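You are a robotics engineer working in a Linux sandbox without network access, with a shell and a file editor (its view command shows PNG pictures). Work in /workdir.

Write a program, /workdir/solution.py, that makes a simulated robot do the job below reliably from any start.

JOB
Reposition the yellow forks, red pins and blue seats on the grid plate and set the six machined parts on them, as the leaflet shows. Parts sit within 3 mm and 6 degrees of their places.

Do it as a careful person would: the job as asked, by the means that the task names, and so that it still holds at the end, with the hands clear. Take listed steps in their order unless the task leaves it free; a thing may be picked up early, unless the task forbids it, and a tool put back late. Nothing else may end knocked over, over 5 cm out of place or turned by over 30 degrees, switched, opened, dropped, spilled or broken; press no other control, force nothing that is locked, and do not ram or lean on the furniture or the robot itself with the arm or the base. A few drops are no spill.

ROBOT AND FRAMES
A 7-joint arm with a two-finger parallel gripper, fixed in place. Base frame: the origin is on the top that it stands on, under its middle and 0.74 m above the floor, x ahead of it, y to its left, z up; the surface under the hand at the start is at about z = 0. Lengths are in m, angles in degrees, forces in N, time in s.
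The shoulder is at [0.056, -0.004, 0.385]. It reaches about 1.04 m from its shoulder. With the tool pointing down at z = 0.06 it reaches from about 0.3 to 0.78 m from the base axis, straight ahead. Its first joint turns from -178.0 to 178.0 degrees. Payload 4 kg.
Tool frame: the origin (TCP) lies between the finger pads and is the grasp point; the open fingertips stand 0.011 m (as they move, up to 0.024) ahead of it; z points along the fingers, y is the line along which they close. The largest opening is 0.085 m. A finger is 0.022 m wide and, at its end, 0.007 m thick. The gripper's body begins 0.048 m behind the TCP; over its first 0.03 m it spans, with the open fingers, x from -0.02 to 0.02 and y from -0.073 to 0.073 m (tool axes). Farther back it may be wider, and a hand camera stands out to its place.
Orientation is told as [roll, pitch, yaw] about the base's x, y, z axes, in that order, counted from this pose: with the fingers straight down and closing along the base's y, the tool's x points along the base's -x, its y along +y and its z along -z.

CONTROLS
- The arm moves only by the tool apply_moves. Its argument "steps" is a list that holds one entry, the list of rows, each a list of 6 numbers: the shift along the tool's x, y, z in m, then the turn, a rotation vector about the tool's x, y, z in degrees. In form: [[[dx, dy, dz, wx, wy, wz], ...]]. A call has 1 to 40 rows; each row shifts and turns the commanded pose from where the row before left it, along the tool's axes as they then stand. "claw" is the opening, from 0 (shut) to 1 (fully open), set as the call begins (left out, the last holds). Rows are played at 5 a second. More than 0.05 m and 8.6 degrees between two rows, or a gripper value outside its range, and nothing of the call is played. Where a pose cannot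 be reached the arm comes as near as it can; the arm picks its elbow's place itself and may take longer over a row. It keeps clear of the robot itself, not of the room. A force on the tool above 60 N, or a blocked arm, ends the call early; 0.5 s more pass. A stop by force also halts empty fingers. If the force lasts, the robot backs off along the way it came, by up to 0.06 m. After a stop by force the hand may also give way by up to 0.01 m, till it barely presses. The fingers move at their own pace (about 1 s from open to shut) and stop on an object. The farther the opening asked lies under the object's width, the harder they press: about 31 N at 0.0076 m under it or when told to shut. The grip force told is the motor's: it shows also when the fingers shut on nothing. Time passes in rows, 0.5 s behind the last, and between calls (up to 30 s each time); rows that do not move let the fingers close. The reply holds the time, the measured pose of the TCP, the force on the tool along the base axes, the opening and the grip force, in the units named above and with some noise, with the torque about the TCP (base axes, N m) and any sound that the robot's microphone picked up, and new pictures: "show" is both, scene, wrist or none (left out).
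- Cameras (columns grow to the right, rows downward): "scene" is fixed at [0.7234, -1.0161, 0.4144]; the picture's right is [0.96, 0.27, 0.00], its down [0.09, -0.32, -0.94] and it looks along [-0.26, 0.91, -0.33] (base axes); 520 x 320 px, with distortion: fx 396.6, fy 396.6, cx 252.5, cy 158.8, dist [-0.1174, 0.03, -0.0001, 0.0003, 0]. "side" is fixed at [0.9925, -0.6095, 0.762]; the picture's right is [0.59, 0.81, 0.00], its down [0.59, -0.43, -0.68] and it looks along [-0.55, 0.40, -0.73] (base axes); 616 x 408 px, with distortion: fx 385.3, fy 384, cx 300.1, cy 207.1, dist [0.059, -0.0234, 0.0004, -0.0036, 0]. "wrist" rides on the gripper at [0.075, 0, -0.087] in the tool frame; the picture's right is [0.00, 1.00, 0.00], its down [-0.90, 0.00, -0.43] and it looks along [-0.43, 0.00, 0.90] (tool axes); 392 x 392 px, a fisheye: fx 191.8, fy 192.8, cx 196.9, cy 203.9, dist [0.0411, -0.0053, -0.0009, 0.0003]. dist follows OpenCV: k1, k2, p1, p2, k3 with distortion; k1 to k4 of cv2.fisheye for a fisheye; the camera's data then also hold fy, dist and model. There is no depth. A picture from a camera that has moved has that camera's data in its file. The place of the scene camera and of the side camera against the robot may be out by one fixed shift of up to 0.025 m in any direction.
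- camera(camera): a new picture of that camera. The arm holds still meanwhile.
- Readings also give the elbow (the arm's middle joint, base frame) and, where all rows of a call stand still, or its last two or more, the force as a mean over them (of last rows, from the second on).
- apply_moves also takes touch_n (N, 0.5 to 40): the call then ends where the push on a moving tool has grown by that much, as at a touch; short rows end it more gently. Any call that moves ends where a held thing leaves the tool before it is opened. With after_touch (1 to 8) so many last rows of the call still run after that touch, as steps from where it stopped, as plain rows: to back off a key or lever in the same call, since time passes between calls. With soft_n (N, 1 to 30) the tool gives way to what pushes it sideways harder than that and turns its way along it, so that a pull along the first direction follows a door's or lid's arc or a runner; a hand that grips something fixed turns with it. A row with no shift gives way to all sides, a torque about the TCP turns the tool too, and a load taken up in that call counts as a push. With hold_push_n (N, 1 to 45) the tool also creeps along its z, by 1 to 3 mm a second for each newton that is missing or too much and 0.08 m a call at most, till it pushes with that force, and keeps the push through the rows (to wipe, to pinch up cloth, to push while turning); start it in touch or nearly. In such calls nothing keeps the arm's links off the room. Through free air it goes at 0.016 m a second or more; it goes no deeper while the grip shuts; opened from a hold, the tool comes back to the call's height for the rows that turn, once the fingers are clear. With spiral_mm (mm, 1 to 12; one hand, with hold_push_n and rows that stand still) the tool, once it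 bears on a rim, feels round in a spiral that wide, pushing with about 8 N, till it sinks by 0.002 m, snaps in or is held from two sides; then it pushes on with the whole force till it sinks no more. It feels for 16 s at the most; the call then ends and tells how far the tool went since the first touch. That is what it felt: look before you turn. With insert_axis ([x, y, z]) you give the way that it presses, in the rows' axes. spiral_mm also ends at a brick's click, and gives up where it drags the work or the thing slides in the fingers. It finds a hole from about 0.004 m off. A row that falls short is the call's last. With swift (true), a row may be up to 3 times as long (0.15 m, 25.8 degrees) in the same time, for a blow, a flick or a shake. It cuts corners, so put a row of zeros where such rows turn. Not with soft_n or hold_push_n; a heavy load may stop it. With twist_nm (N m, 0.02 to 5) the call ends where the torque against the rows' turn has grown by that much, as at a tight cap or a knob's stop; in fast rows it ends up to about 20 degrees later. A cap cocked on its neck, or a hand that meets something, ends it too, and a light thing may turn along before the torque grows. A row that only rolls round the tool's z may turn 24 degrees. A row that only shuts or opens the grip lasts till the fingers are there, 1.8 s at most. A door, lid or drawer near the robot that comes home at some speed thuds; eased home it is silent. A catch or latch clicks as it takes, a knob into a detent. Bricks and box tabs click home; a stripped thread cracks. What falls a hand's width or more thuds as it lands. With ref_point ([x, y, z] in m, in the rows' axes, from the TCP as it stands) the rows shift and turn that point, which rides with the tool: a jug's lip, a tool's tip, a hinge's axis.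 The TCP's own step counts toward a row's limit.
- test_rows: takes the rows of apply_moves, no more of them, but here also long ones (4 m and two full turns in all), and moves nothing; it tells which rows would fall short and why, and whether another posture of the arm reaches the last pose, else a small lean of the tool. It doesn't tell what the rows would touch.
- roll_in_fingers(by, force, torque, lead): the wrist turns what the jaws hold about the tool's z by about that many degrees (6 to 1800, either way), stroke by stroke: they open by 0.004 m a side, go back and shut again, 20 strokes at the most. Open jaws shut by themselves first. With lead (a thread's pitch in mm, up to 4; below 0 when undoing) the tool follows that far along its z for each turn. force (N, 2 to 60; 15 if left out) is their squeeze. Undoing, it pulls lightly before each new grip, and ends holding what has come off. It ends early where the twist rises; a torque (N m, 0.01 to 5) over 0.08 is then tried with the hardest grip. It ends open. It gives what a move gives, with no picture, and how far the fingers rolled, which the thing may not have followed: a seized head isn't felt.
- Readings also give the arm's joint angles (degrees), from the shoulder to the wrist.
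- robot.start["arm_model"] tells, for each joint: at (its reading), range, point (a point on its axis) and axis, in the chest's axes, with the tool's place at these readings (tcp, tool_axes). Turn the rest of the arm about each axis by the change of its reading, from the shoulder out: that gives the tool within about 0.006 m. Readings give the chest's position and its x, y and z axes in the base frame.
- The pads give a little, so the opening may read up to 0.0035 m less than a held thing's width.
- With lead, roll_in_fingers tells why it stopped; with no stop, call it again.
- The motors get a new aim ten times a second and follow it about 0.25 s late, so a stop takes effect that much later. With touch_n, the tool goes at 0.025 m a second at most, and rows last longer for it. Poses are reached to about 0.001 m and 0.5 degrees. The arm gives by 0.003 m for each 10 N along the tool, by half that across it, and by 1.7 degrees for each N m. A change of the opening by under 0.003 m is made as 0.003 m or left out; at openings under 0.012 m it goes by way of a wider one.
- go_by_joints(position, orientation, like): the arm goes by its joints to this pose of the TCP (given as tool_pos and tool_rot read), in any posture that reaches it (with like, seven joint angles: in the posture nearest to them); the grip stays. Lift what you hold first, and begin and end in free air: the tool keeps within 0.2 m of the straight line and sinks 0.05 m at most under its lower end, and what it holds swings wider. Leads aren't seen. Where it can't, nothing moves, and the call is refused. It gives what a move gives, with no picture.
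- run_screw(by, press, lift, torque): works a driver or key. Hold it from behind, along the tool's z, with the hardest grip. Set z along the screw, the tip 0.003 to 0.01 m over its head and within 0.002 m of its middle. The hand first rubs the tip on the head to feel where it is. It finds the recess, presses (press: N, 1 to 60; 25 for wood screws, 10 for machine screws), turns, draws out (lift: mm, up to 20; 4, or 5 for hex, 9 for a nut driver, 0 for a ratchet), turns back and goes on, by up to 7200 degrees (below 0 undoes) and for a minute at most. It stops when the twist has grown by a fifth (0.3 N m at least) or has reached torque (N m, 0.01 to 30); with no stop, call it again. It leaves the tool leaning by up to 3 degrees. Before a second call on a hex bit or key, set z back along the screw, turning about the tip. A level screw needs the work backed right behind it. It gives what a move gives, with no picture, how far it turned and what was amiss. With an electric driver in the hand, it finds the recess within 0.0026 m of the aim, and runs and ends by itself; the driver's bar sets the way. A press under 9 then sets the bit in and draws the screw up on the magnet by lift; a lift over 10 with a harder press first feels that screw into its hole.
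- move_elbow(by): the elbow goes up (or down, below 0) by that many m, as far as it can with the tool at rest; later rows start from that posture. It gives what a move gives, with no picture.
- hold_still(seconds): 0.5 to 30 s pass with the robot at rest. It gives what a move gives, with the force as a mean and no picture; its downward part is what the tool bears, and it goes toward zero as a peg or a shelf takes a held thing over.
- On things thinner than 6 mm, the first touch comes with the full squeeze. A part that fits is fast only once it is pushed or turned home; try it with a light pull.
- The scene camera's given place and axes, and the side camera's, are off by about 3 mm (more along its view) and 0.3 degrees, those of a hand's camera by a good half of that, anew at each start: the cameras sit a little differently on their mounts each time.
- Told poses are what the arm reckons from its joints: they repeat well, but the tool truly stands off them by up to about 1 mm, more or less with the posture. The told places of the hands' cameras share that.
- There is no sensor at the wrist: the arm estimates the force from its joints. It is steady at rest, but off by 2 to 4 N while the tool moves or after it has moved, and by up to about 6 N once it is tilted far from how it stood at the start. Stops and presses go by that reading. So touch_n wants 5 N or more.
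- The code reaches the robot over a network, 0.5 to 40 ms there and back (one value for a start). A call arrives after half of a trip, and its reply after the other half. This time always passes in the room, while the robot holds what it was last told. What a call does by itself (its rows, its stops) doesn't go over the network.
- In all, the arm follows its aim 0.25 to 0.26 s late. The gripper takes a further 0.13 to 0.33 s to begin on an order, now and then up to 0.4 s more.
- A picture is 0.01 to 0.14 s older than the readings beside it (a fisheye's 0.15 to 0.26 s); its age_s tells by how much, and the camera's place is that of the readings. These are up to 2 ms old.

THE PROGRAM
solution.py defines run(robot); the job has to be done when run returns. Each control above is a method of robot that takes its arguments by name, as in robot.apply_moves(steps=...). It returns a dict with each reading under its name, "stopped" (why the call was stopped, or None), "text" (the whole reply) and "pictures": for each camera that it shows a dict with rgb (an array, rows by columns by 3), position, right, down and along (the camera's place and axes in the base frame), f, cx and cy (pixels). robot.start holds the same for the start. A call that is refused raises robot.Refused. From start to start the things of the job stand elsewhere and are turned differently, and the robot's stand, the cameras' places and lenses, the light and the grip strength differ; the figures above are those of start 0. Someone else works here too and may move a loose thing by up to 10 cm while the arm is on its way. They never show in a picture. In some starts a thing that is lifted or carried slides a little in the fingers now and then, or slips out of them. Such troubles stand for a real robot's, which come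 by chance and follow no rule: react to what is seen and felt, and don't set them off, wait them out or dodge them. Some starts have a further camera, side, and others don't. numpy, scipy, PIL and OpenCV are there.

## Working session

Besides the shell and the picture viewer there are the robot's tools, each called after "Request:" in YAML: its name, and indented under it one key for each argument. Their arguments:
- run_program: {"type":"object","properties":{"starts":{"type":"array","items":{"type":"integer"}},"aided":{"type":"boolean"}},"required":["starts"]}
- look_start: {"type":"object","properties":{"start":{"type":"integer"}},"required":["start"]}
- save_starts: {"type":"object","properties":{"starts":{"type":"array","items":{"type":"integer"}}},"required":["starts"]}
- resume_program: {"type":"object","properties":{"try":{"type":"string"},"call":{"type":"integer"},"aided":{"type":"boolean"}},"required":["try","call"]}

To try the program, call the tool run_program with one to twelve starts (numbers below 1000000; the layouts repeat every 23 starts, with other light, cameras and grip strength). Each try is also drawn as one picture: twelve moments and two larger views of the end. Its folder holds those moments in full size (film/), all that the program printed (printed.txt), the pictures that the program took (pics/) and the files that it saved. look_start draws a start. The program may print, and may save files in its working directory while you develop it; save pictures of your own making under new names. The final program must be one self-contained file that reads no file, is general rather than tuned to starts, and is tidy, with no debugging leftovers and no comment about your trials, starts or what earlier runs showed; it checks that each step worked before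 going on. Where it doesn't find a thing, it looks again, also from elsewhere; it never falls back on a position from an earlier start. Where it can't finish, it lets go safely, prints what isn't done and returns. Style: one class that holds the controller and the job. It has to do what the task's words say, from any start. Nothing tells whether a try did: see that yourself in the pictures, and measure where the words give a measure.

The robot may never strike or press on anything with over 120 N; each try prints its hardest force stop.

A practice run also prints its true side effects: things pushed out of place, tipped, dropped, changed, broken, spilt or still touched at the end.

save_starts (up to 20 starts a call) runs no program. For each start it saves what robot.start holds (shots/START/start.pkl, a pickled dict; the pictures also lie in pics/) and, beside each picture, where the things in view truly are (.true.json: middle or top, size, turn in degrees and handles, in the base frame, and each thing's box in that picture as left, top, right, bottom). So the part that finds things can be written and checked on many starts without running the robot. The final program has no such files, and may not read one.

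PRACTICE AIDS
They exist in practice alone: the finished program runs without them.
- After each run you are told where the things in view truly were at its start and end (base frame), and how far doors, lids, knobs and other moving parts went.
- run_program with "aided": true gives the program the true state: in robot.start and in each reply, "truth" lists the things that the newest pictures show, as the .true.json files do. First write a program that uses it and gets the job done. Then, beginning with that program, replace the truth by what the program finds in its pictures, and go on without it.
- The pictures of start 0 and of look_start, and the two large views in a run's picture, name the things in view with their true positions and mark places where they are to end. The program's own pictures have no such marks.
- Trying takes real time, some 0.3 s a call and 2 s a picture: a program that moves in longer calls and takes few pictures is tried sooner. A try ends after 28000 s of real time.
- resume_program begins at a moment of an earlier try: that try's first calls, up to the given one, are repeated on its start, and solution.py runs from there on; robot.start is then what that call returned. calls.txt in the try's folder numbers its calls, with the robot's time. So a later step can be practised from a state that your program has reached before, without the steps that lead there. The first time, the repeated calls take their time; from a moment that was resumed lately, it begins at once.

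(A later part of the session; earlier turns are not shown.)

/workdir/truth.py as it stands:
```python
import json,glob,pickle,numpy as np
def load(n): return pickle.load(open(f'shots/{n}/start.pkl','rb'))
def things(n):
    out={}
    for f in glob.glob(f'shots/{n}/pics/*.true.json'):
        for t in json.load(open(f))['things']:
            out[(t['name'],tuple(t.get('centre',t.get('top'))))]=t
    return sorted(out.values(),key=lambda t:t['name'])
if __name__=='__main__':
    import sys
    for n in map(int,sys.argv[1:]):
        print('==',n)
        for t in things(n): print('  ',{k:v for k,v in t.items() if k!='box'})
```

Request:
run_program:
  starts: [1012,1013,1014,1015,1016,1017,1018,1019,1020,1021,1022,1023]

```text
start 1012: the program ran to its end; ended at 642 s after 330 calls; force stops 0; side effects: none; picture: runs/029_start1012/film.png
truly, at the start (base frame, m): yellow fork middle [0.406, -0.347, 0.018], turned 158.0 degrees; yellow fork middle [0.494, -0.363, 0.018], turned 58.0 degrees; red locating pin middle [0.661, -0.216, 0.031], turned -60.0 degrees; red locating pin middle [0.381, 0.068, 0.012], turned 53.0 degrees; red locating pin middle [0.424, -0.255, 0.024], turned 0.0 degrees; red locating pin middle [0.815, -0.209, 0.024], turned 173.0 degrees; blue seat middle [0.386, 0.125, 0.018], turned 133.0 degrees; blue seat middle [0.687, -0.073, 0.018], turned 69.0 degrees; blue seat middle [0.373, -0.198, 0.019], turned 137.0 degrees; brass shaft middle [0.292, 0.181, 0.012], turned -55.0 degrees; pillow block middle [0.324, 0.038, 0.022], turned 30.0 degrees; black tie bar middle [0.173, -0.025, 0.008], turned -50.0 degrees; brass bush middle [0.755, -0.405, 0.02], turned -8.0 degrees; steel bush middle [0.701, -0.358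, 0.02], turned 176.0 degrees; nylon bush middle [0.861, -0.316, 0.02], turned -75.0 degrees
truly, at the end (base frame, m): yellow fork middle [0.552, -0.064, 0.045], turned 45.0 degrees; yellow fork middle [0.473, 0.015, 0.045], turned -135.0 degrees; red locating pin middle [0.365, -0.088, 0.031], turned -57.0 degrees; red locating pin middle [0.534, -0.173, 0.031], turned 28.0 degrees; red locating pin middle [0.407, -0.131, 0.031], turned -149.0 degrees; red locating pin middle [0.449, -0.173, 0.031], turned 52.0 degrees; blue seat middle [0.661, -0.131, 0.025], turned 45.0 degrees; blue seat middle [0.747, -0.216, 0.025], turned -8.0 degrees; blue seat middle [0.662, -0.216, 0.025], turned -82.0 degrees; brass shaft middle [0.513, -0.025, 0.066], turned 135.0 degrees; pillow block middle [0.385, -0.109, 0.058], turned -45.0 degrees; black tie bar middle [0.492, -0.174, 0.044], turned 0.0 degrees; brass bush middle [0.661, -0.131, 0.052], turned -68.0 degrees; steel bush middle [0.662, -0.217, 0.052], turned -168.0 degrees; nylon bush middle [0.747, -0.216, 0.052], turned -91.0 degrees; leaflet middle [0.785, 0.049, 0.133], turned -49.0 degrees
All is in place.

start 1013: the program ran to its end; ended at 594 s after 322 calls; force stops 0; side effects: none; picture: runs/029_start1013/film.png
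truly, at the start (base frame, m): yellow fork middle [0.3, -0.049, 0.045], turned 180.0 degrees; yellow fork middle [0.3, -0.109, 0.045], turned 180.0 degrees; red locating pin middle [0.706, -0.17, 0.024], turned 17.0 degrees; red locating pin middle [0.477, 0.065, 0.024], turned 94.0 degrees; red locating pin middle [0.384, 0.031, 0.024], turned 28.0 degrees; red locating pin middle [0.644, -0.323, 0.012], turned 0.0 degrees; blue seat middle [0.876, -0.087, 0.018], turned -148.0 degrees; blue seat middle [0.77, 0.085, 0.018], turned 151.0 degrees; blue seat middle [0.332, 0.154, 0.018], turned 172.0 degrees; brass shaft middle [0.769, -0.189, 0.012], turned -94.0 degrees; pillow block middle [0.882, -0.211, 0.022], turned 157.0 degrees; black tie bar middle [0.713, -0.077, 0.008], turned 94.0 degrees; brass bush middle [0.396, 0.105, 0.02], turned 91.0 degrees; steel bush middle [0.189, 0.115, 0.02], turned 44.0 degrees; nylon bush middle [0.21, -0.239, 0.02], turned 143.0 degrees
truly, at the end (base frame, m): yellow fork middle [0.626, -0.196, 0.045], turned 90.0 degrees; yellow fork middle [0.514, -0.195, 0.045], turned -90.0 degrees; red locating pin middle [0.51, -0.045, 0.031], turned 16.0 degrees; red locating pin middle [0.57, -0.045, 0.031], turned 80.0 degrees; red locating pin middle [0.63, -0.045, 0.031], turned -149.0 degrees; red locating pin middle [0.45, -0.105, 0.031], turned -86.0 degrees; blue seat middle [0.27, -0.225, 0.025], turned 65.0 degrees; blue seat middle [0.33, -0.166, 0.025], turned -144.0 degrees; blue seat middle [0.39, -0.226, 0.025], turned -8.0 degrees; brass shaft middle [0.571, -0.195, 0.066], turned 0.0 degrees; pillow block middle [0.601, -0.045, 0.058], turned 180.0 degrees; black tie bar middle [0.481, -0.075, 0.044], turned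 -135.0 degrees; brass bush middle [0.39, -0.226, 0.052], turned -10.0 degrees; steel bush middle [0.33, -0.165, 0.052], turned -106.0 degrees; nylon bush middle [0.271, -0.226, 0.052], turned 68.0 degrees; leaflet middle [0.471, -0.452, 0.133], turned -177.0 degrees
All is in place.

start 1014: the program ran to its end; ended at 622 s after 345 calls; force stops 0; side effects: none; picture: runs/029_start1014/film.png
truly, at the start (base frame, m): yellow fork middle [0.108, 0.407, 0.018], turned 108.0 degrees; yellow fork middle [0.3, 0.191, 0.045], turned 180.0 degrees; red locating pin middle [0.448, 0.027, 0.024], turned -89.0 degrees; red locating pin middle [0.715, 0.156, 0.024], turned -82.0 degrees; red locating pin middle [0.568, 0.018, 0.024], turned -18.0 degrees; red locating pin middle [0.521, 0.42, 0.024], turned -92.0 degrees; blue seat middle [0.453, 0.326, 0.019], turned 1.0 degrees; blue seat middle [0.689, 0.012, 0.019], turned 34.0 degrees; blue seat middle [0.359, 0.313, 0.018], turned 129.0 degrees; brass shaft middle [0.794, 0.054, 0.012], turned 102.0 degrees; pillow block middle [0.821, 0.178, 0.022], turned -159.0 degrees; black tie bar middle [0.784, 0.318, 0.008], turned -44.0 degrees; brass bush middle [0.054, 0.376, 0.02], turned -37.0 degrees; steel bush middle [0.202, 0.176, 0.02], turned -148.0 degrees; nylon bush middle [0.203, 0.093, 0.02], turned -161.0 degrees; leaflet middle [0.537, -0.129, 0.133], turned -177.0 degrees
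truly, at the end (base frame, m): yellow fork middle [0.626, 0.105, 0.045], turned 90.0 degrees; yellow fork middle [0.514, 0.105, 0.045], turned -90.0 degrees; red locating pin middle [0.63, 0.255, 0.031], turned 2.0 degrees; red locating pin middle [0.45, 0.195, 0.031], turned -53.0 degrees; red locating pin middle [0.57, 0.255, 0.031], turned -93.0 degrees; red locating pin middle [0.51, 0.255, 0.031], turned -90.0 degrees; blue seat middle [0.39, 0.075, 0.025], turned -162.0 degrees; blue seat middle [0.33, 0.135, 0.025], turned -147.0 degrees; blue seat middle [0.27, 0.075, 0.025], turned 54.0 degrees; brass shaft middle [0.57, 0.106, 0.066], turned 0.0 degrees; pillow block middle [0.601, 0.255, 0.058], turned 180.0 degrees; black tie bar middle [0.48, 0.226, 0.044], turned -134.0 degrees; brass bush middle [0.391, 0.076, 0.052], turned 38.0 degrees; steel bush middle [0.329, 0.136, 0.052], turned -88.0 degrees; nylon bush middle [0.27, 0.075, 0.052], turned -58.0 degrees; leaflet middle [0.537, -0.129, 0.133], turned -177.0 degrees
All is in place.

start 1015: the program ran to its end; ended at 778 s after 411 calls; force stops 0; side effects: none; picture: runs/029_start1015/film.png
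truly, at the start (base frame, m): yellow fork middle [0.221, 0.468, 0.018], turned 121.0 degrees; yellow fork middle [0.25, 0.241, 0.045], turned 180.0 degrees; red locating pin middle [0.168, 0.238, 0.024], turned -73.0 degrees; red locating pin middle [0.503, 0.078, 0.024], turned -12.0 degrees; red locating pin middle [0.466, 0.45, 0.024], turned 91.0 degrees; red locating pin middle [0.132, 0.392, 0.012], turned -56.0 degrees; blue seat middle [0.618, 0.446, 0.018], turned 2.0 degrees; blue seat middle [0.364, 0.379, 0.019], turned -2.0 degrees; blue seat middle [0.339, 0.069, 0.018], turned -19.0 degrees; brass shaft middle [0.82, 0.078, 0.012], turned 90.0 degrees; pillow block middle [0.7, 0.498, 0.022], turned -106.0 degrees; black tie bar middle [0.743, 0.208, 0.008], turned 166.0 degrees; brass bush middle [0.221, 0.376, 0.02], turned -17.0 degrees; steel bush middle [0.117, 0.431, 0.02], turned 7.0 degrees; nylon bush middle [0.098, 0.271, 0.02], turned -164.0 degrees; leaflet middle [0.369, -0.088, 0.133], turned 179.0 degrees
truly, at the end (base frame, m): yellow fork middle [0.464, 0.155, 0.045], turned -90.0 degrees; yellow fork middle [0.576, 0.155, 0.045], turned 90.0 degrees; red locating pin middle [0.581, 0.305, 0.031], turned 78.0 degrees; red locating pin middle [0.46, 0.305, 0.031], turned -103.0 degrees; red locating pin middle [0.4, 0.245, 0.031], turned 120.0 degrees; red locating pin middle [0.521, 0.305, 0.031], turned 101.0 degrees; blue seat middle [0.22, 0.125, 0.025], turned -134.0 degrees; blue seat middle [0.28, 0.185, 0.025], turned 71.0 degrees; blue seat middle [0.341, 0.125, 0.025], turned 11.0 degrees; brass shaft middle [0.52, 0.154, 0.066], turned -180.0 degrees; pillow block middle [0.551, 0.305, 0.058], turned 179.0 degrees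; black tie bar middle [0.43, 0.275, 0.044], turned -135.0 degrees; brass bush middle [0.341, 0.126, 0.052], turned -46.0 degrees; steel bush middle [0.28, 0.186, 0.052], turned 6.0 degrees; nylon bush middle [0.22, 0.126, 0.052], turned 162.0 degrees; leaflet middle [0.369, -0.088, 0.133], turned 179.0 degrees
Trying again: the fork did not go onto its place.
All is in place.

start 1016: the program ran to its end; ended at 726 s after 362 calls; force stops 0; side effects: none; picture: runs/029_start1016/film.png
truly, at the start (base frame, m): yellow fork middle [0.3, 0.301, 0.045], turned 180.0 degrees; yellow fork middle [0.419, 0.052, 0.011], turned 0.0 degrees; red locating pin middle [0.217, 0.257, 0.024], turned 144.0 degrees; red locating pin middle [0.175, 0.166, 0.012], turned -93.0 degrees; red locating pin middle [0.58, 0.438, 0.024], turned 48.0 degrees; red locating pin middle [0.395, 0.357, 0.024], turned 5.0 degrees; blue seat middle [0.653, 0.051, 0.019], turned -1.0 degrees; blue seat middle [0.79, 0.275, 0.018], turned -6.0 degrees; blue seat middle [0.512, 0.412, 0.018], turned 19.0 degrees; brass shaft middle [0.874, 0.171, 0.012], turned 132.0 degrees; pillow block middle [0.783, -0.024, 0.022], turned -154.0 degrees; black tie bar middle [0.813, 0.338, 0.008], turned 178.0 degrees; brass bush middle [0.09, 0.27, 0.02], turned -145.0 degrees; steel bush middle [0.401, 0.433, 0.02], turned 16.0 degrees; nylon bush middle [0.34, 0.392, 0.02], turned -167.0 degrees
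truly, at the end (base frame, m): yellow fork middle [0.514, 0.155, 0.045], turned -90.0 degrees; yellow fork middle [0.626, 0.154, 0.045], turned 90.0 degrees; red locating pin middle [0.63, 0.305, 0.031], turned -52.0 degrees; red locating pin middle [0.57, 0.305, 0.031], turned 72.0 degrees; red locating pin middle [0.45, 0.245, 0.031], turned 78.0 degrees; red locating pin middle [0.51, 0.305, 0.031], turned 79.0 degrees; blue seat middle [0.33, 0.185, 0.025], turned -146.0 degrees; blue seat middle [0.39, 0.125, 0.025], turned -157.0 degrees; blue seat middle [0.27, 0.125, 0.025], turned -24.0 degrees; brass shaft middle [0.571, 0.154, 0.066], turned 180.0 degrees; pillow block middle [0.6, 0.304, 0.058], turned 180.0 degrees; black tie bar middle [0.48, 0.275, 0.044], turned 45.0 degrees; brass bush middle [0.39, 0.125, 0.052], turned -148.0 degrees; steel bush middle [0.33, 0.185, 0.052], turned 15.0 degrees; nylon bush middle [0.271, 0.125, 0.052], turned 132.0 degrees; leaflet middle [0.431, -0.087, 0.133], turned 177.0 degrees
All is in place.

start 1017: the program ran to its end; ended at 926 s after 469 calls; force stops 0; side effects: none; picture: runs/029_start1017/film.png
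truly, at the start (base frame, m): yellow fork middle [0.823, 0.212, 0.018], turned -77.0 degrees; yellow fork middle [0.714, 0.136, 0.028], turned 19.0 degrees; red locating pin middle [0.263, 0.513, 0.024], turned -46.0 degrees; red locating pin middle [0.225, 0.171, 0.012], turned -90.0 degrees; red locating pin middle [0.378, 0.104, 0.012], turned 0.0 degrees; red locating pin middle [0.264, 0.225, 0.024], turned 42.0 degrees; blue seat middle [0.606, 0.432, 0.018], turned 33.0 degrees; blue seat middle [0.366, 0.051, 0.018], turned 54.0 degrees; blue seat middle [0.462, 0.449, 0.019], turned -2.0 degrees; brass shaft middle [0.075, 0.261, 0.012], turned 1.0 degrees; pillow block middle [0.187, 0.533, 0.022], turned -71.0 degrees; black tie bar middle [0.262, 0.003, 0.008], turned 143.0 degrees; brass bush middle [0.515, 0.146, 0.02], turned -161.0 degrees; steel bush middle [0.826, 0.33, 0.02], turned 16.0 degrees; nylon bush middle [0.855, 0.128, 0.02], turned 168.0 degrees; leaflet middle [0.519, 0.6, 0.133], turned -4.0 degrees
truly, at the end (base frame, m): yellow fork middle [0.323, 0.345, 0.045], turned -90.0 degrees; yellow fork middle [0.436, 0.346, 0.045], turned 90.0 degrees; red locating pin middle [0.5, 0.256, 0.031], turned -75.0 degrees; red locating pin middle [0.38, 0.195, 0.031], turned -154.0 degrees; red locating pin middle [0.32, 0.195, 0.031], turned -140.0 degrees; red locating pin middle [0.44, 0.196, 0.031], turned 27.0 degrees; blue seat middle [0.62, 0.315, 0.025], turned -57.0 degrees; blue seat middle [0.68, 0.375, 0.025], turned -66.0 degrees; blue seat middle [0.559, 0.375, 0.025], turned -67.0 degrees; brass shaft middle [0.38, 0.345, 0.066], turned 0.0 degrees; pillow block middle [0.35, 0.196, 0.058], turned 180.0 degrees; black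 tie bar middle [0.471, 0.226, 0.044], turned -135.0 degrees; brass bush middle [0.559, 0.375, 0.052], turned -146.0 degrees; steel bush middle [0.62, 0.315, 0.052], turned -52.0 degrees; nylon bush middle [0.681, 0.375, 0.052], turned -159.0 degrees; leaflet middle [0.519, 0.6, 0.133], turned -4.0 degrees
Trying again: the fork slipped.
Trying again: the seat slipped.
Trying again: the seat slipped.
Trying again: the seat slipped.
Trying again: the steel bush slipped.
All is in place.

start 1018: the program ran to its end; ended at 788 s after 405 calls; force stops 0; side effects: none; picture: runs/029_start1018/film.png
truly, at the start (base frame, m): yellow fork middle [0.683, 0.001, 0.018], turned -48.0 degrees; yellow fork middle [0.75, 0.159, 0.045], turned 0.0 degrees; red locating pin middle [0.49, 0.0, 0.012], turned 19.0 degrees; red locating pin middle [0.655, 0.364, 0.012], turned -5.0 degrees; red locating pin middle [0.618, 0.03, 0.012], turned 117.0 degrees; red locating pin middle [0.863, 0.115, 0.024], turned -120.0 degrees; blue seat middle [0.384, 0.024, 0.019], turned 176.0 degrees; blue seat middle [0.374, 0.329, 0.018], turned 179.0 degrees; blue seat middle [0.582, 0.349, 0.019], turned -3.0 degrees; brass shaft middle [0.262, 0.441, 0.012], turned 26.0 degrees; pillow block middle [0.322, 0.151, 0.022], turned 95.0 degrees; black tie bar middle [0.265, 0.033, 0.008], turned -80.0 degrees; brass bush middle [0.791, -0.069, 0.02], turned 178.0 degrees; steel bush middle [0.928, 0.052, 0.02], turned 8.0 degrees; nylon bush middle [0.926, 0.168, 0.02], turned -23.0 degrees; leaflet middle [0.609, 0.509, 0.133], turned 0.0 degrees
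truly, at the end (base frame, m): yellow fork middle [0.536, 0.245, 0.045], turned 90.0 degrees; yellow fork middle [0.424, 0.246, 0.045], turned -90.0 degrees; red locating pin middle [0.54, 0.095, 0.031], turned 174.0 degrees; red locating pin middle [0.599, 0.155, 0.031], turned -120.0 degrees; red locating pin middle [0.42, 0.096, 0.031], turned 51.0 degrees; red locating pin middle [0.48, 0.095, 0.031], turned 164.0 degrees; blue seat middle [0.66, 0.276, 0.025], turned -33.0 degrees; blue seat middle [0.78, 0.275, 0.025], turned 75.0 degrees; blue seat middle [0.72, 0.216, 0.025], turned -143.0 degrees; brass shaft middle [0.48, 0.246, 0.066], turned 0.0 degrees; pillow block middle [0.451, 0.096, 0.058], turned 0.0 degrees; black tie bar middle [0.569, 0.124, 0.044], turned -135.0 degrees; brass bush middle [0.66, 0.276, 0.052], turned 135.0 degrees; steel bush middle [0.721, 0.216, 0.052], turned -7.0 degrees; nylon bush middle [0.78, 0.276, 0.052], turned -51.0 degrees; leaflet middle [0.609, 0.509, 0.133], turned 0.0 degrees
All is in place.

start 1019: the program ran to its end; ended at 672 s after 349 calls; force stops 0; side effects: none; picture: runs/029_start1019/film.png
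truly, at the start (base frame, m): yellow fork middle [0.364, 0.214, 0.018], turned 176.0 degrees; yellow fork middle [0.431, 0.065, 0.045], turned -135.0 degrees; red locating pin middle [0.662, 0.053, 0.024], turned -62.0 degrees; red locating pin middle [0.628, 0.451, 0.024], turned 179.0 degrees; red locating pin middle [0.475, 0.275, 0.024], turned 11.0 degrees; red locating pin middle [0.349, 0.146, 0.012], turned -33.0 degrees; blue seat middle [0.825, 0.191, 0.019], turned 47.0 degrees; blue seat middle [0.561, 0.374, 0.018], turned 67.0 degrees; blue seat middle [0.258, 0.163, 0.018], turned -52.0 degrees; brass shaft middle [0.826, 0.402, 0.012], turned 151.0 degrees; pillow block middle [0.457, 0.378, 0.022], turned -54.0 degrees; black tie bar middle [0.548, 0.49, 0.008], turned 174.0 degrees; brass bush middle [0.325, -0.053, 0.02], turned -131.0 degrees; steel bush middle [0.317, 0.038, 0.02], turned -129.0 degrees; nylon bush middle [0.226, -0.02, 0.02], turned -108.0 degrees
truly, at the end (base frame, m): yellow fork middle [0.643, 0.155, 0.045], turned -45.0 degrees; yellow fork middle [0.722, 0.234, 0.045], turned 135.0 degrees; red locating pin middle [0.534, 0.258, 0.031], turned -153.0 degrees; red locating pin middle [0.619, 0.343, 0.031], turned 90.0 degrees; red locating pin middle [0.577, 0.301, 0.031], turned 117.0 degrees; red locating pin middle [0.534, 0.173, 0.031], turned 109.0 degrees; blue seat middle [0.491, -0.039, 0.025], turned -66.0 degrees; blue seat middle [0.492, 0.046, 0.025], turned 126.0 degrees; blue seat middle [0.576, 0.046, 0.025], turned 114.0 degrees; brass shaft middle [0.683, 0.194, 0.066], turned -135.0 degrees; pillow block middle [0.598, 0.323, 0.058], turned 45.0 degrees; black tie bar middle [0.534, 0.215, 0.044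], turned 90.0 degrees; brass bush middle [0.576, 0.046, 0.052], turned 122.0 degrees; steel bush middle [0.492, 0.045, 0.052], turned 126.0 degrees; nylon bush middle [0.491, -0.04, 0.052], turned 119.0 degrees; leaflet middle [0.734, -0.076, 0.133], turned -136.0 degrees
All is in place.

start 1020: the program ran to its end; ended at 685 s after 363 calls; force stops 0; side effects: none; picture: runs/029_start1020/film.png
truly, at the start (base frame, m): yellow fork middle [0.7, -0.251, 0.045], turned 0.0 degrees; yellow fork middle [0.578, -0.34, 0.018], turned 103.0 degrees; red locating pin middle [0.372, -0.373, 0.024], turned 150.0 degrees; red locating pin middle [0.495, -0.022, 0.024], turned 122.0 degrees; red locating pin middle [0.68, -0.324, 0.024], turned -90.0 degrees; red locating pin middle [0.473, -0.361, 0.024], turned 49.0 degrees; blue seat middle [0.331, -0.004, 0.019], turned 5.0 degrees; blue seat middle [0.669, -0.002, 0.019], turned 1.0 degrees; blue seat middle [0.61, -0.135, 0.025], turned 0.0 degrees; brass shaft middle [0.106, -0.233, 0.012], turned -18.0 degrees; pillow block middle [0.2, -0.078, 0.022], turned 117.0 degrees; black tie bar middle [0.311, -0.445, 0.008], turned -106.0 degrees; brass bush middle [0.803, -0.222, 0.02], turned 128.0 degrees; steel bush middle [0.862, -0.382, 0.02], turned -142.0 degrees; nylon bush middle [0.873, -0.22, 0.02], turned -24.0 degrees; leaflet middle [0.638, 0.14, 0.133], turned 6.0 degrees
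truly, at the end (base frame, m): yellow fork middle [0.374, -0.105, 0.045], turned -90.0 degrees; yellow fork middle [0.486, -0.105, 0.045], turned 90.0 degrees; red locating pin middle [0.37, -0.255, 0.031], turned 135.0 degrees; red locating pin middle [0.491, -0.255, 0.031], turned 32.0 degrees; red locating pin middle [0.43, -0.255, 0.031], turned 48.0 degrees; red locating pin middle [0.55, -0.195, 0.031], turned 67.0 degrees; blue seat middle [0.73, -0.075, 0.025], turned -91.0 degrees; blue seat middle [0.67, -0.135, 0.025], turned -36.0 degrees; blue seat middle [0.61, -0.075, 0.025], turned -14.0 degrees; brass shaft middle [0.43, -0.105, 0.066], turned 0.0 degrees; pillow block middle [0.399, -0.255, 0.058], turned -1.0 degrees; black tie bar middle [0.52, -0.225, 0.044], turned -134.0 degrees; brass bush middle [0.609, -0.075, 0.052], turned -143.0 degrees; steel bush middle [0.67, -0.135, 0.052], turned -98.0 degrees; nylon bush middle [0.73, -0.075, 0.052], turned 45.0 degrees
All is in place.

start 1021: the program ran to its end; ended at 711 s after 357 calls; force stops 0; side effects: none; picture: runs/029_start1021/film.png
truly, at the start (base frame, m): yellow fork middle [0.75, 0.199, 0.045], turned 0.0 degrees; yellow fork middle [0.98, 0.099, 0.018], turned -56.0 degrees; red locating pin middle [0.311, 0.239, 0.024], turned -14.0 degrees; red locating pin middle [0.316, 0.158, 0.024], turned 7.0 degrees; red locating pin middle [0.532, 0.114, 0.012], turned 175.0 degrees; red locating pin middle [0.643, 0.124, 0.024], turned 92.0 degrees; blue seat middle [0.578, 0.429, 0.018], turned 40.0 degrees; blue seat middle [0.196, 0.391, 0.018], turned -12.0 degrees; blue seat middle [0.738, 0.445, 0.019], turned 6.0 degrees; brass shaft middle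 [0.218, 0.256, 0.012], turned -168.0 degrees; pillow block middle [0.299, 0.384, 0.022], turned -145.0 degrees; black tie bar middle [0.577, 0.049, 0.008], turned -61.0 degrees; brass bush middle [0.785, 0.046, 0.02], turned 150.0 degrees; steel bush middle [0.671, 0.075, 0.02], turned 81.0 degrees; nylon bush middle [0.855, 0.204, 0.02], turned 170.0 degrees
truly, at the end (base frame, m): yellow fork middle [0.536, 0.345, 0.045], turned 90.0 degrees; yellow fork middle [0.424, 0.345, 0.045], turned -91.0 degrees; red locating pin middle [0.48, 0.195, 0.031], turned -12.0 degrees; red locating pin middle [0.42, 0.195, 0.031], turned -26.0 degrees; red locating pin middle [0.54, 0.195, 0.031], turned -98.0 degrees; red locating pin middle [0.6, 0.255, 0.031], turned -31.0 degrees; blue seat middle [0.78, 0.376, 0.025], turned -34.0 degrees; blue seat middle [0.66, 0.375, 0.025], turned 91.0 degrees; blue seat middle [0.72, 0.315, 0.025], turned -35.0 degrees; brass shaft middle [0.481, 0.345, 0.066], turned -180.0 degrees; pillow block middle [0.45, 0.195, 0.058], turned -180.0 degrees; black tie bar middle [0.57, 0.226, 0.044], turned -135.0 degrees; brass bush middle [0.661, 0.375, 0.052], turned 89.0 degrees; steel bush middle [0.72, 0.315, 0.052], turned 81.0 degrees; nylon bush middle [0.78, 0.376, 0.052], turned 171.0 degrees; leaflet middle [0.726, 0.59, 0.133], turned -2.0 degrees
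All is in place.

start 1022: the program ran to its end; ended at 641 s after 349 calls; force stops 0; side effects: none; picture: runs/029_start1022/film.png
truly, at the start (base frame, m): yellow fork middle [0.35, 0.201, 0.045], turned 180.0 degrees; yellow fork middle [0.337, 0.277, 0.041], turned 132.0 degrees; red locating pin middle [0.666, -0.024, 0.024], turned 107.0 degrees; red locating pin middle [0.533, 0.3, 0.024], turned -13.0 degrees; red locating pin middle [0.738, 0.185, 0.024], turned 126.0 degrees; red locating pin middle [0.542, 0.391, 0.024], turned -166.0 degrees; blue seat middle [0.497, -0.049, 0.019], turned 3.0 degrees; blue seat middle [0.426, 0.265, 0.018], turned 67.0 degrees; blue seat middle [0.408, -0.029, 0.018], turned -33.0 degrees; brass shaft middle [0.876, 0.13, 0.012], turned -86.0 degrees; pillow block middle [0.783, 0.067, 0.022], turned 67.0 degrees; black tie bar middle [0.777, 0.306, 0.008], turned 144.0 degrees; brass bush middle [0.149, 0.268, 0.02], turned -122.0 degrees; steel bush middle [0.182, 0.159, 0.02], turned 177.0 degrees; nylon bush middle [0.282, -0.033, 0.02], turned 120.0 degrees
truly, at the end (base frame, m): yellow fork middle [0.676, 0.054, 0.045], turned 91.0 degrees; yellow fork middle [0.564, 0.055, 0.045], turned -90.0 degrees; red locating pin middle [0.62, 0.205, 0.031], turned 17.0 degrees; red locating pin middle [0.561, 0.205, 0.031], turned -10.0 degrees; red locating pin middle [0.681, 0.205, 0.031], turned 126.0 degrees; red locating pin middle [0.5, 0.145, 0.031], turned 163.0 degrees; blue seat middle [0.38, 0.085, 0.025], turned -138.0 degrees; blue seat middle [0.32, 0.025, 0.025], turned 54.0 degrees; blue seat middle [0.44, 0.025, 0.025], turned -31.0 degrees; brass shaft middle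 [0.62, 0.055, 0.066], turned 180.0 degrees; pillow block middle [0.651, 0.205, 0.058], turned 180.0 degrees; black tie bar middle [0.531, 0.175, 0.044], turned 46.0 degrees; brass bush middle [0.441, 0.025, 0.052], turned -108.0 degrees; steel bush middle [0.379, 0.085, 0.052], turned -108.0 degrees; nylon bush middle [0.321, 0.025, 0.052], turned -165.0 degrees; leaflet middle [0.406, -0.188, 0.133], turned -175.0 degrees
Trying again: the pin slipped.
All is in place.

start 1023: the program ran to its end; ended at 785 s after 383 calls; force stops 0; side effects: none; picture: runs/029_start1023/film.png
truly, at the start (base frame, m): yellow fork middle [0.35, 0.251, 0.045], turned 180.0 degrees; yellow fork middle [0.35, 0.191, 0.045], turned 180.0 degrees; red locating pin middle [0.506, -0.001, 0.012], turned 178.0 degrees; red locating pin middle [0.543, 0.373, 0.024], turned -163.0 degrees; red locating pin middle [0.637, -0.007, 0.012], turned -180.0 degrees; red locating pin middle [0.269, 0.022, 0.024], turned 16.0 degrees; blue seat middle [0.453, -0.004, 0.019], turned 3.0 degrees; blue seat middle [0.735, -0.012, 0.018], turned -41.0 degrees; blue seat middle [0.301, 0.315, 0.018], turned -145.0 degrees; brass shaft middle [0.721, 0.317, 0.012], turned -175.0 degrees; pillow block middle [0.86, 0.103, 0.022], turned -15.0 degrees; black tie bar middle [0.772, 0.412, 0.008], turned -10.0 degrees; brass bush middle [0.382, 0.365, 0.02], turned 53.0 degrees; steel bush middle [0.253, 0.12, 0.02], turned 161.0 degrees; nylon bush middle [0.221, 0.329, 0.02], turned 145.0 degrees
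truly, at the end (base frame, m): yellow fork middle [0.564, 0.105, 0.045], turned -90.0 degrees; yellow fork middle [0.676, 0.105, 0.045], turned 90.0 degrees; red locating pin middle [0.5, 0.195, 0.031], turned 154.0 degrees; red locating pin middle [0.56, 0.255, 0.031], turned -178.0 degrees; red locating pin middle [0.62, 0.255, 0.031], turned -39.0 degrees; red locating pin middle [0.68, 0.255, 0.031], turned 161.0 degrees; blue seat middle [0.38, 0.135, 0.025], turned -123.0 degrees; blue seat middle [0.32, 0.075, 0.025], turned -179.0 degrees; blue seat middle [0.44, 0.075, 0.025], turned -174.0 degrees; brass shaft middle [0.622, 0.105, 0.066], turned -180.0 degrees; pillow block middle [0.65, 0.255, 0.058], turned 0.0 degrees; black tie bar middle [0.53, 0.225, 0.044], turned 45.0 degrees; brass bush middle [0.44, 0.076, 0.052], turned -171.0 degrees; steel bush middle [0.379, 0.135, 0.052], turned -95.0 degrees; nylon bush middle [0.32, 0.075, 0.052], turned 54.0 degrees; leaflet middle [0.432, -0.123, 0.133], turned 178.0 degrees
All is in place.
```

```bash
cd /workdir; ls runs/029_start1023 runs/029_start1023/film; cat runs/029_start1023/printed.txt; tail -5 runs/029_start1023/calls.txt | cut -c1-250; cat sumup.py | head -40
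```

```text
runs/029_start1023:
calls.txt
film
film.png
pics
printed.txt
solution.py

runs/029_start1023/film:
00_0s.png
01_27s.png
02_52s.png
03_111s.png
04_144s.png
05_183s.png
06_236s.png
07_313s.png
08_396s.png
09_518s.png
10_646s.png
11_785s.png
All is in place.
378 778.4 s apply_moves
379 778.4 s camera
380 782.1 s apply_moves
381 782.1 s camera
382 784.6 s apply_moves
from truth import *
for n in range(23):
    T=things(n); s=load(n)
    o=[]
    for t in T:
        nm=t['name']; c=t['centre']; r=np.hypot(c[0],c[1])
        k={'yellow fork':'F','red locating pin':'P','blue seat':'S'}.get(nm)
        if k: o.append(f"{k}{t['tilt']}/{int(c[2]*1000)}/r{r:.2f}")
        elif t['tilt']>0 : o.append(f"{nm}{t['tilt']}")
    rr=[np.hypot(*t['centre'][:2]) for t in T]
    print(n,len([t for t in T if t['name']!='leaflet']),' '.join(o),'r %.2f %.2f'%(min(rr),max(rr)),{t['name'] for t in T}-{t['name'] for t in things(1)})
```

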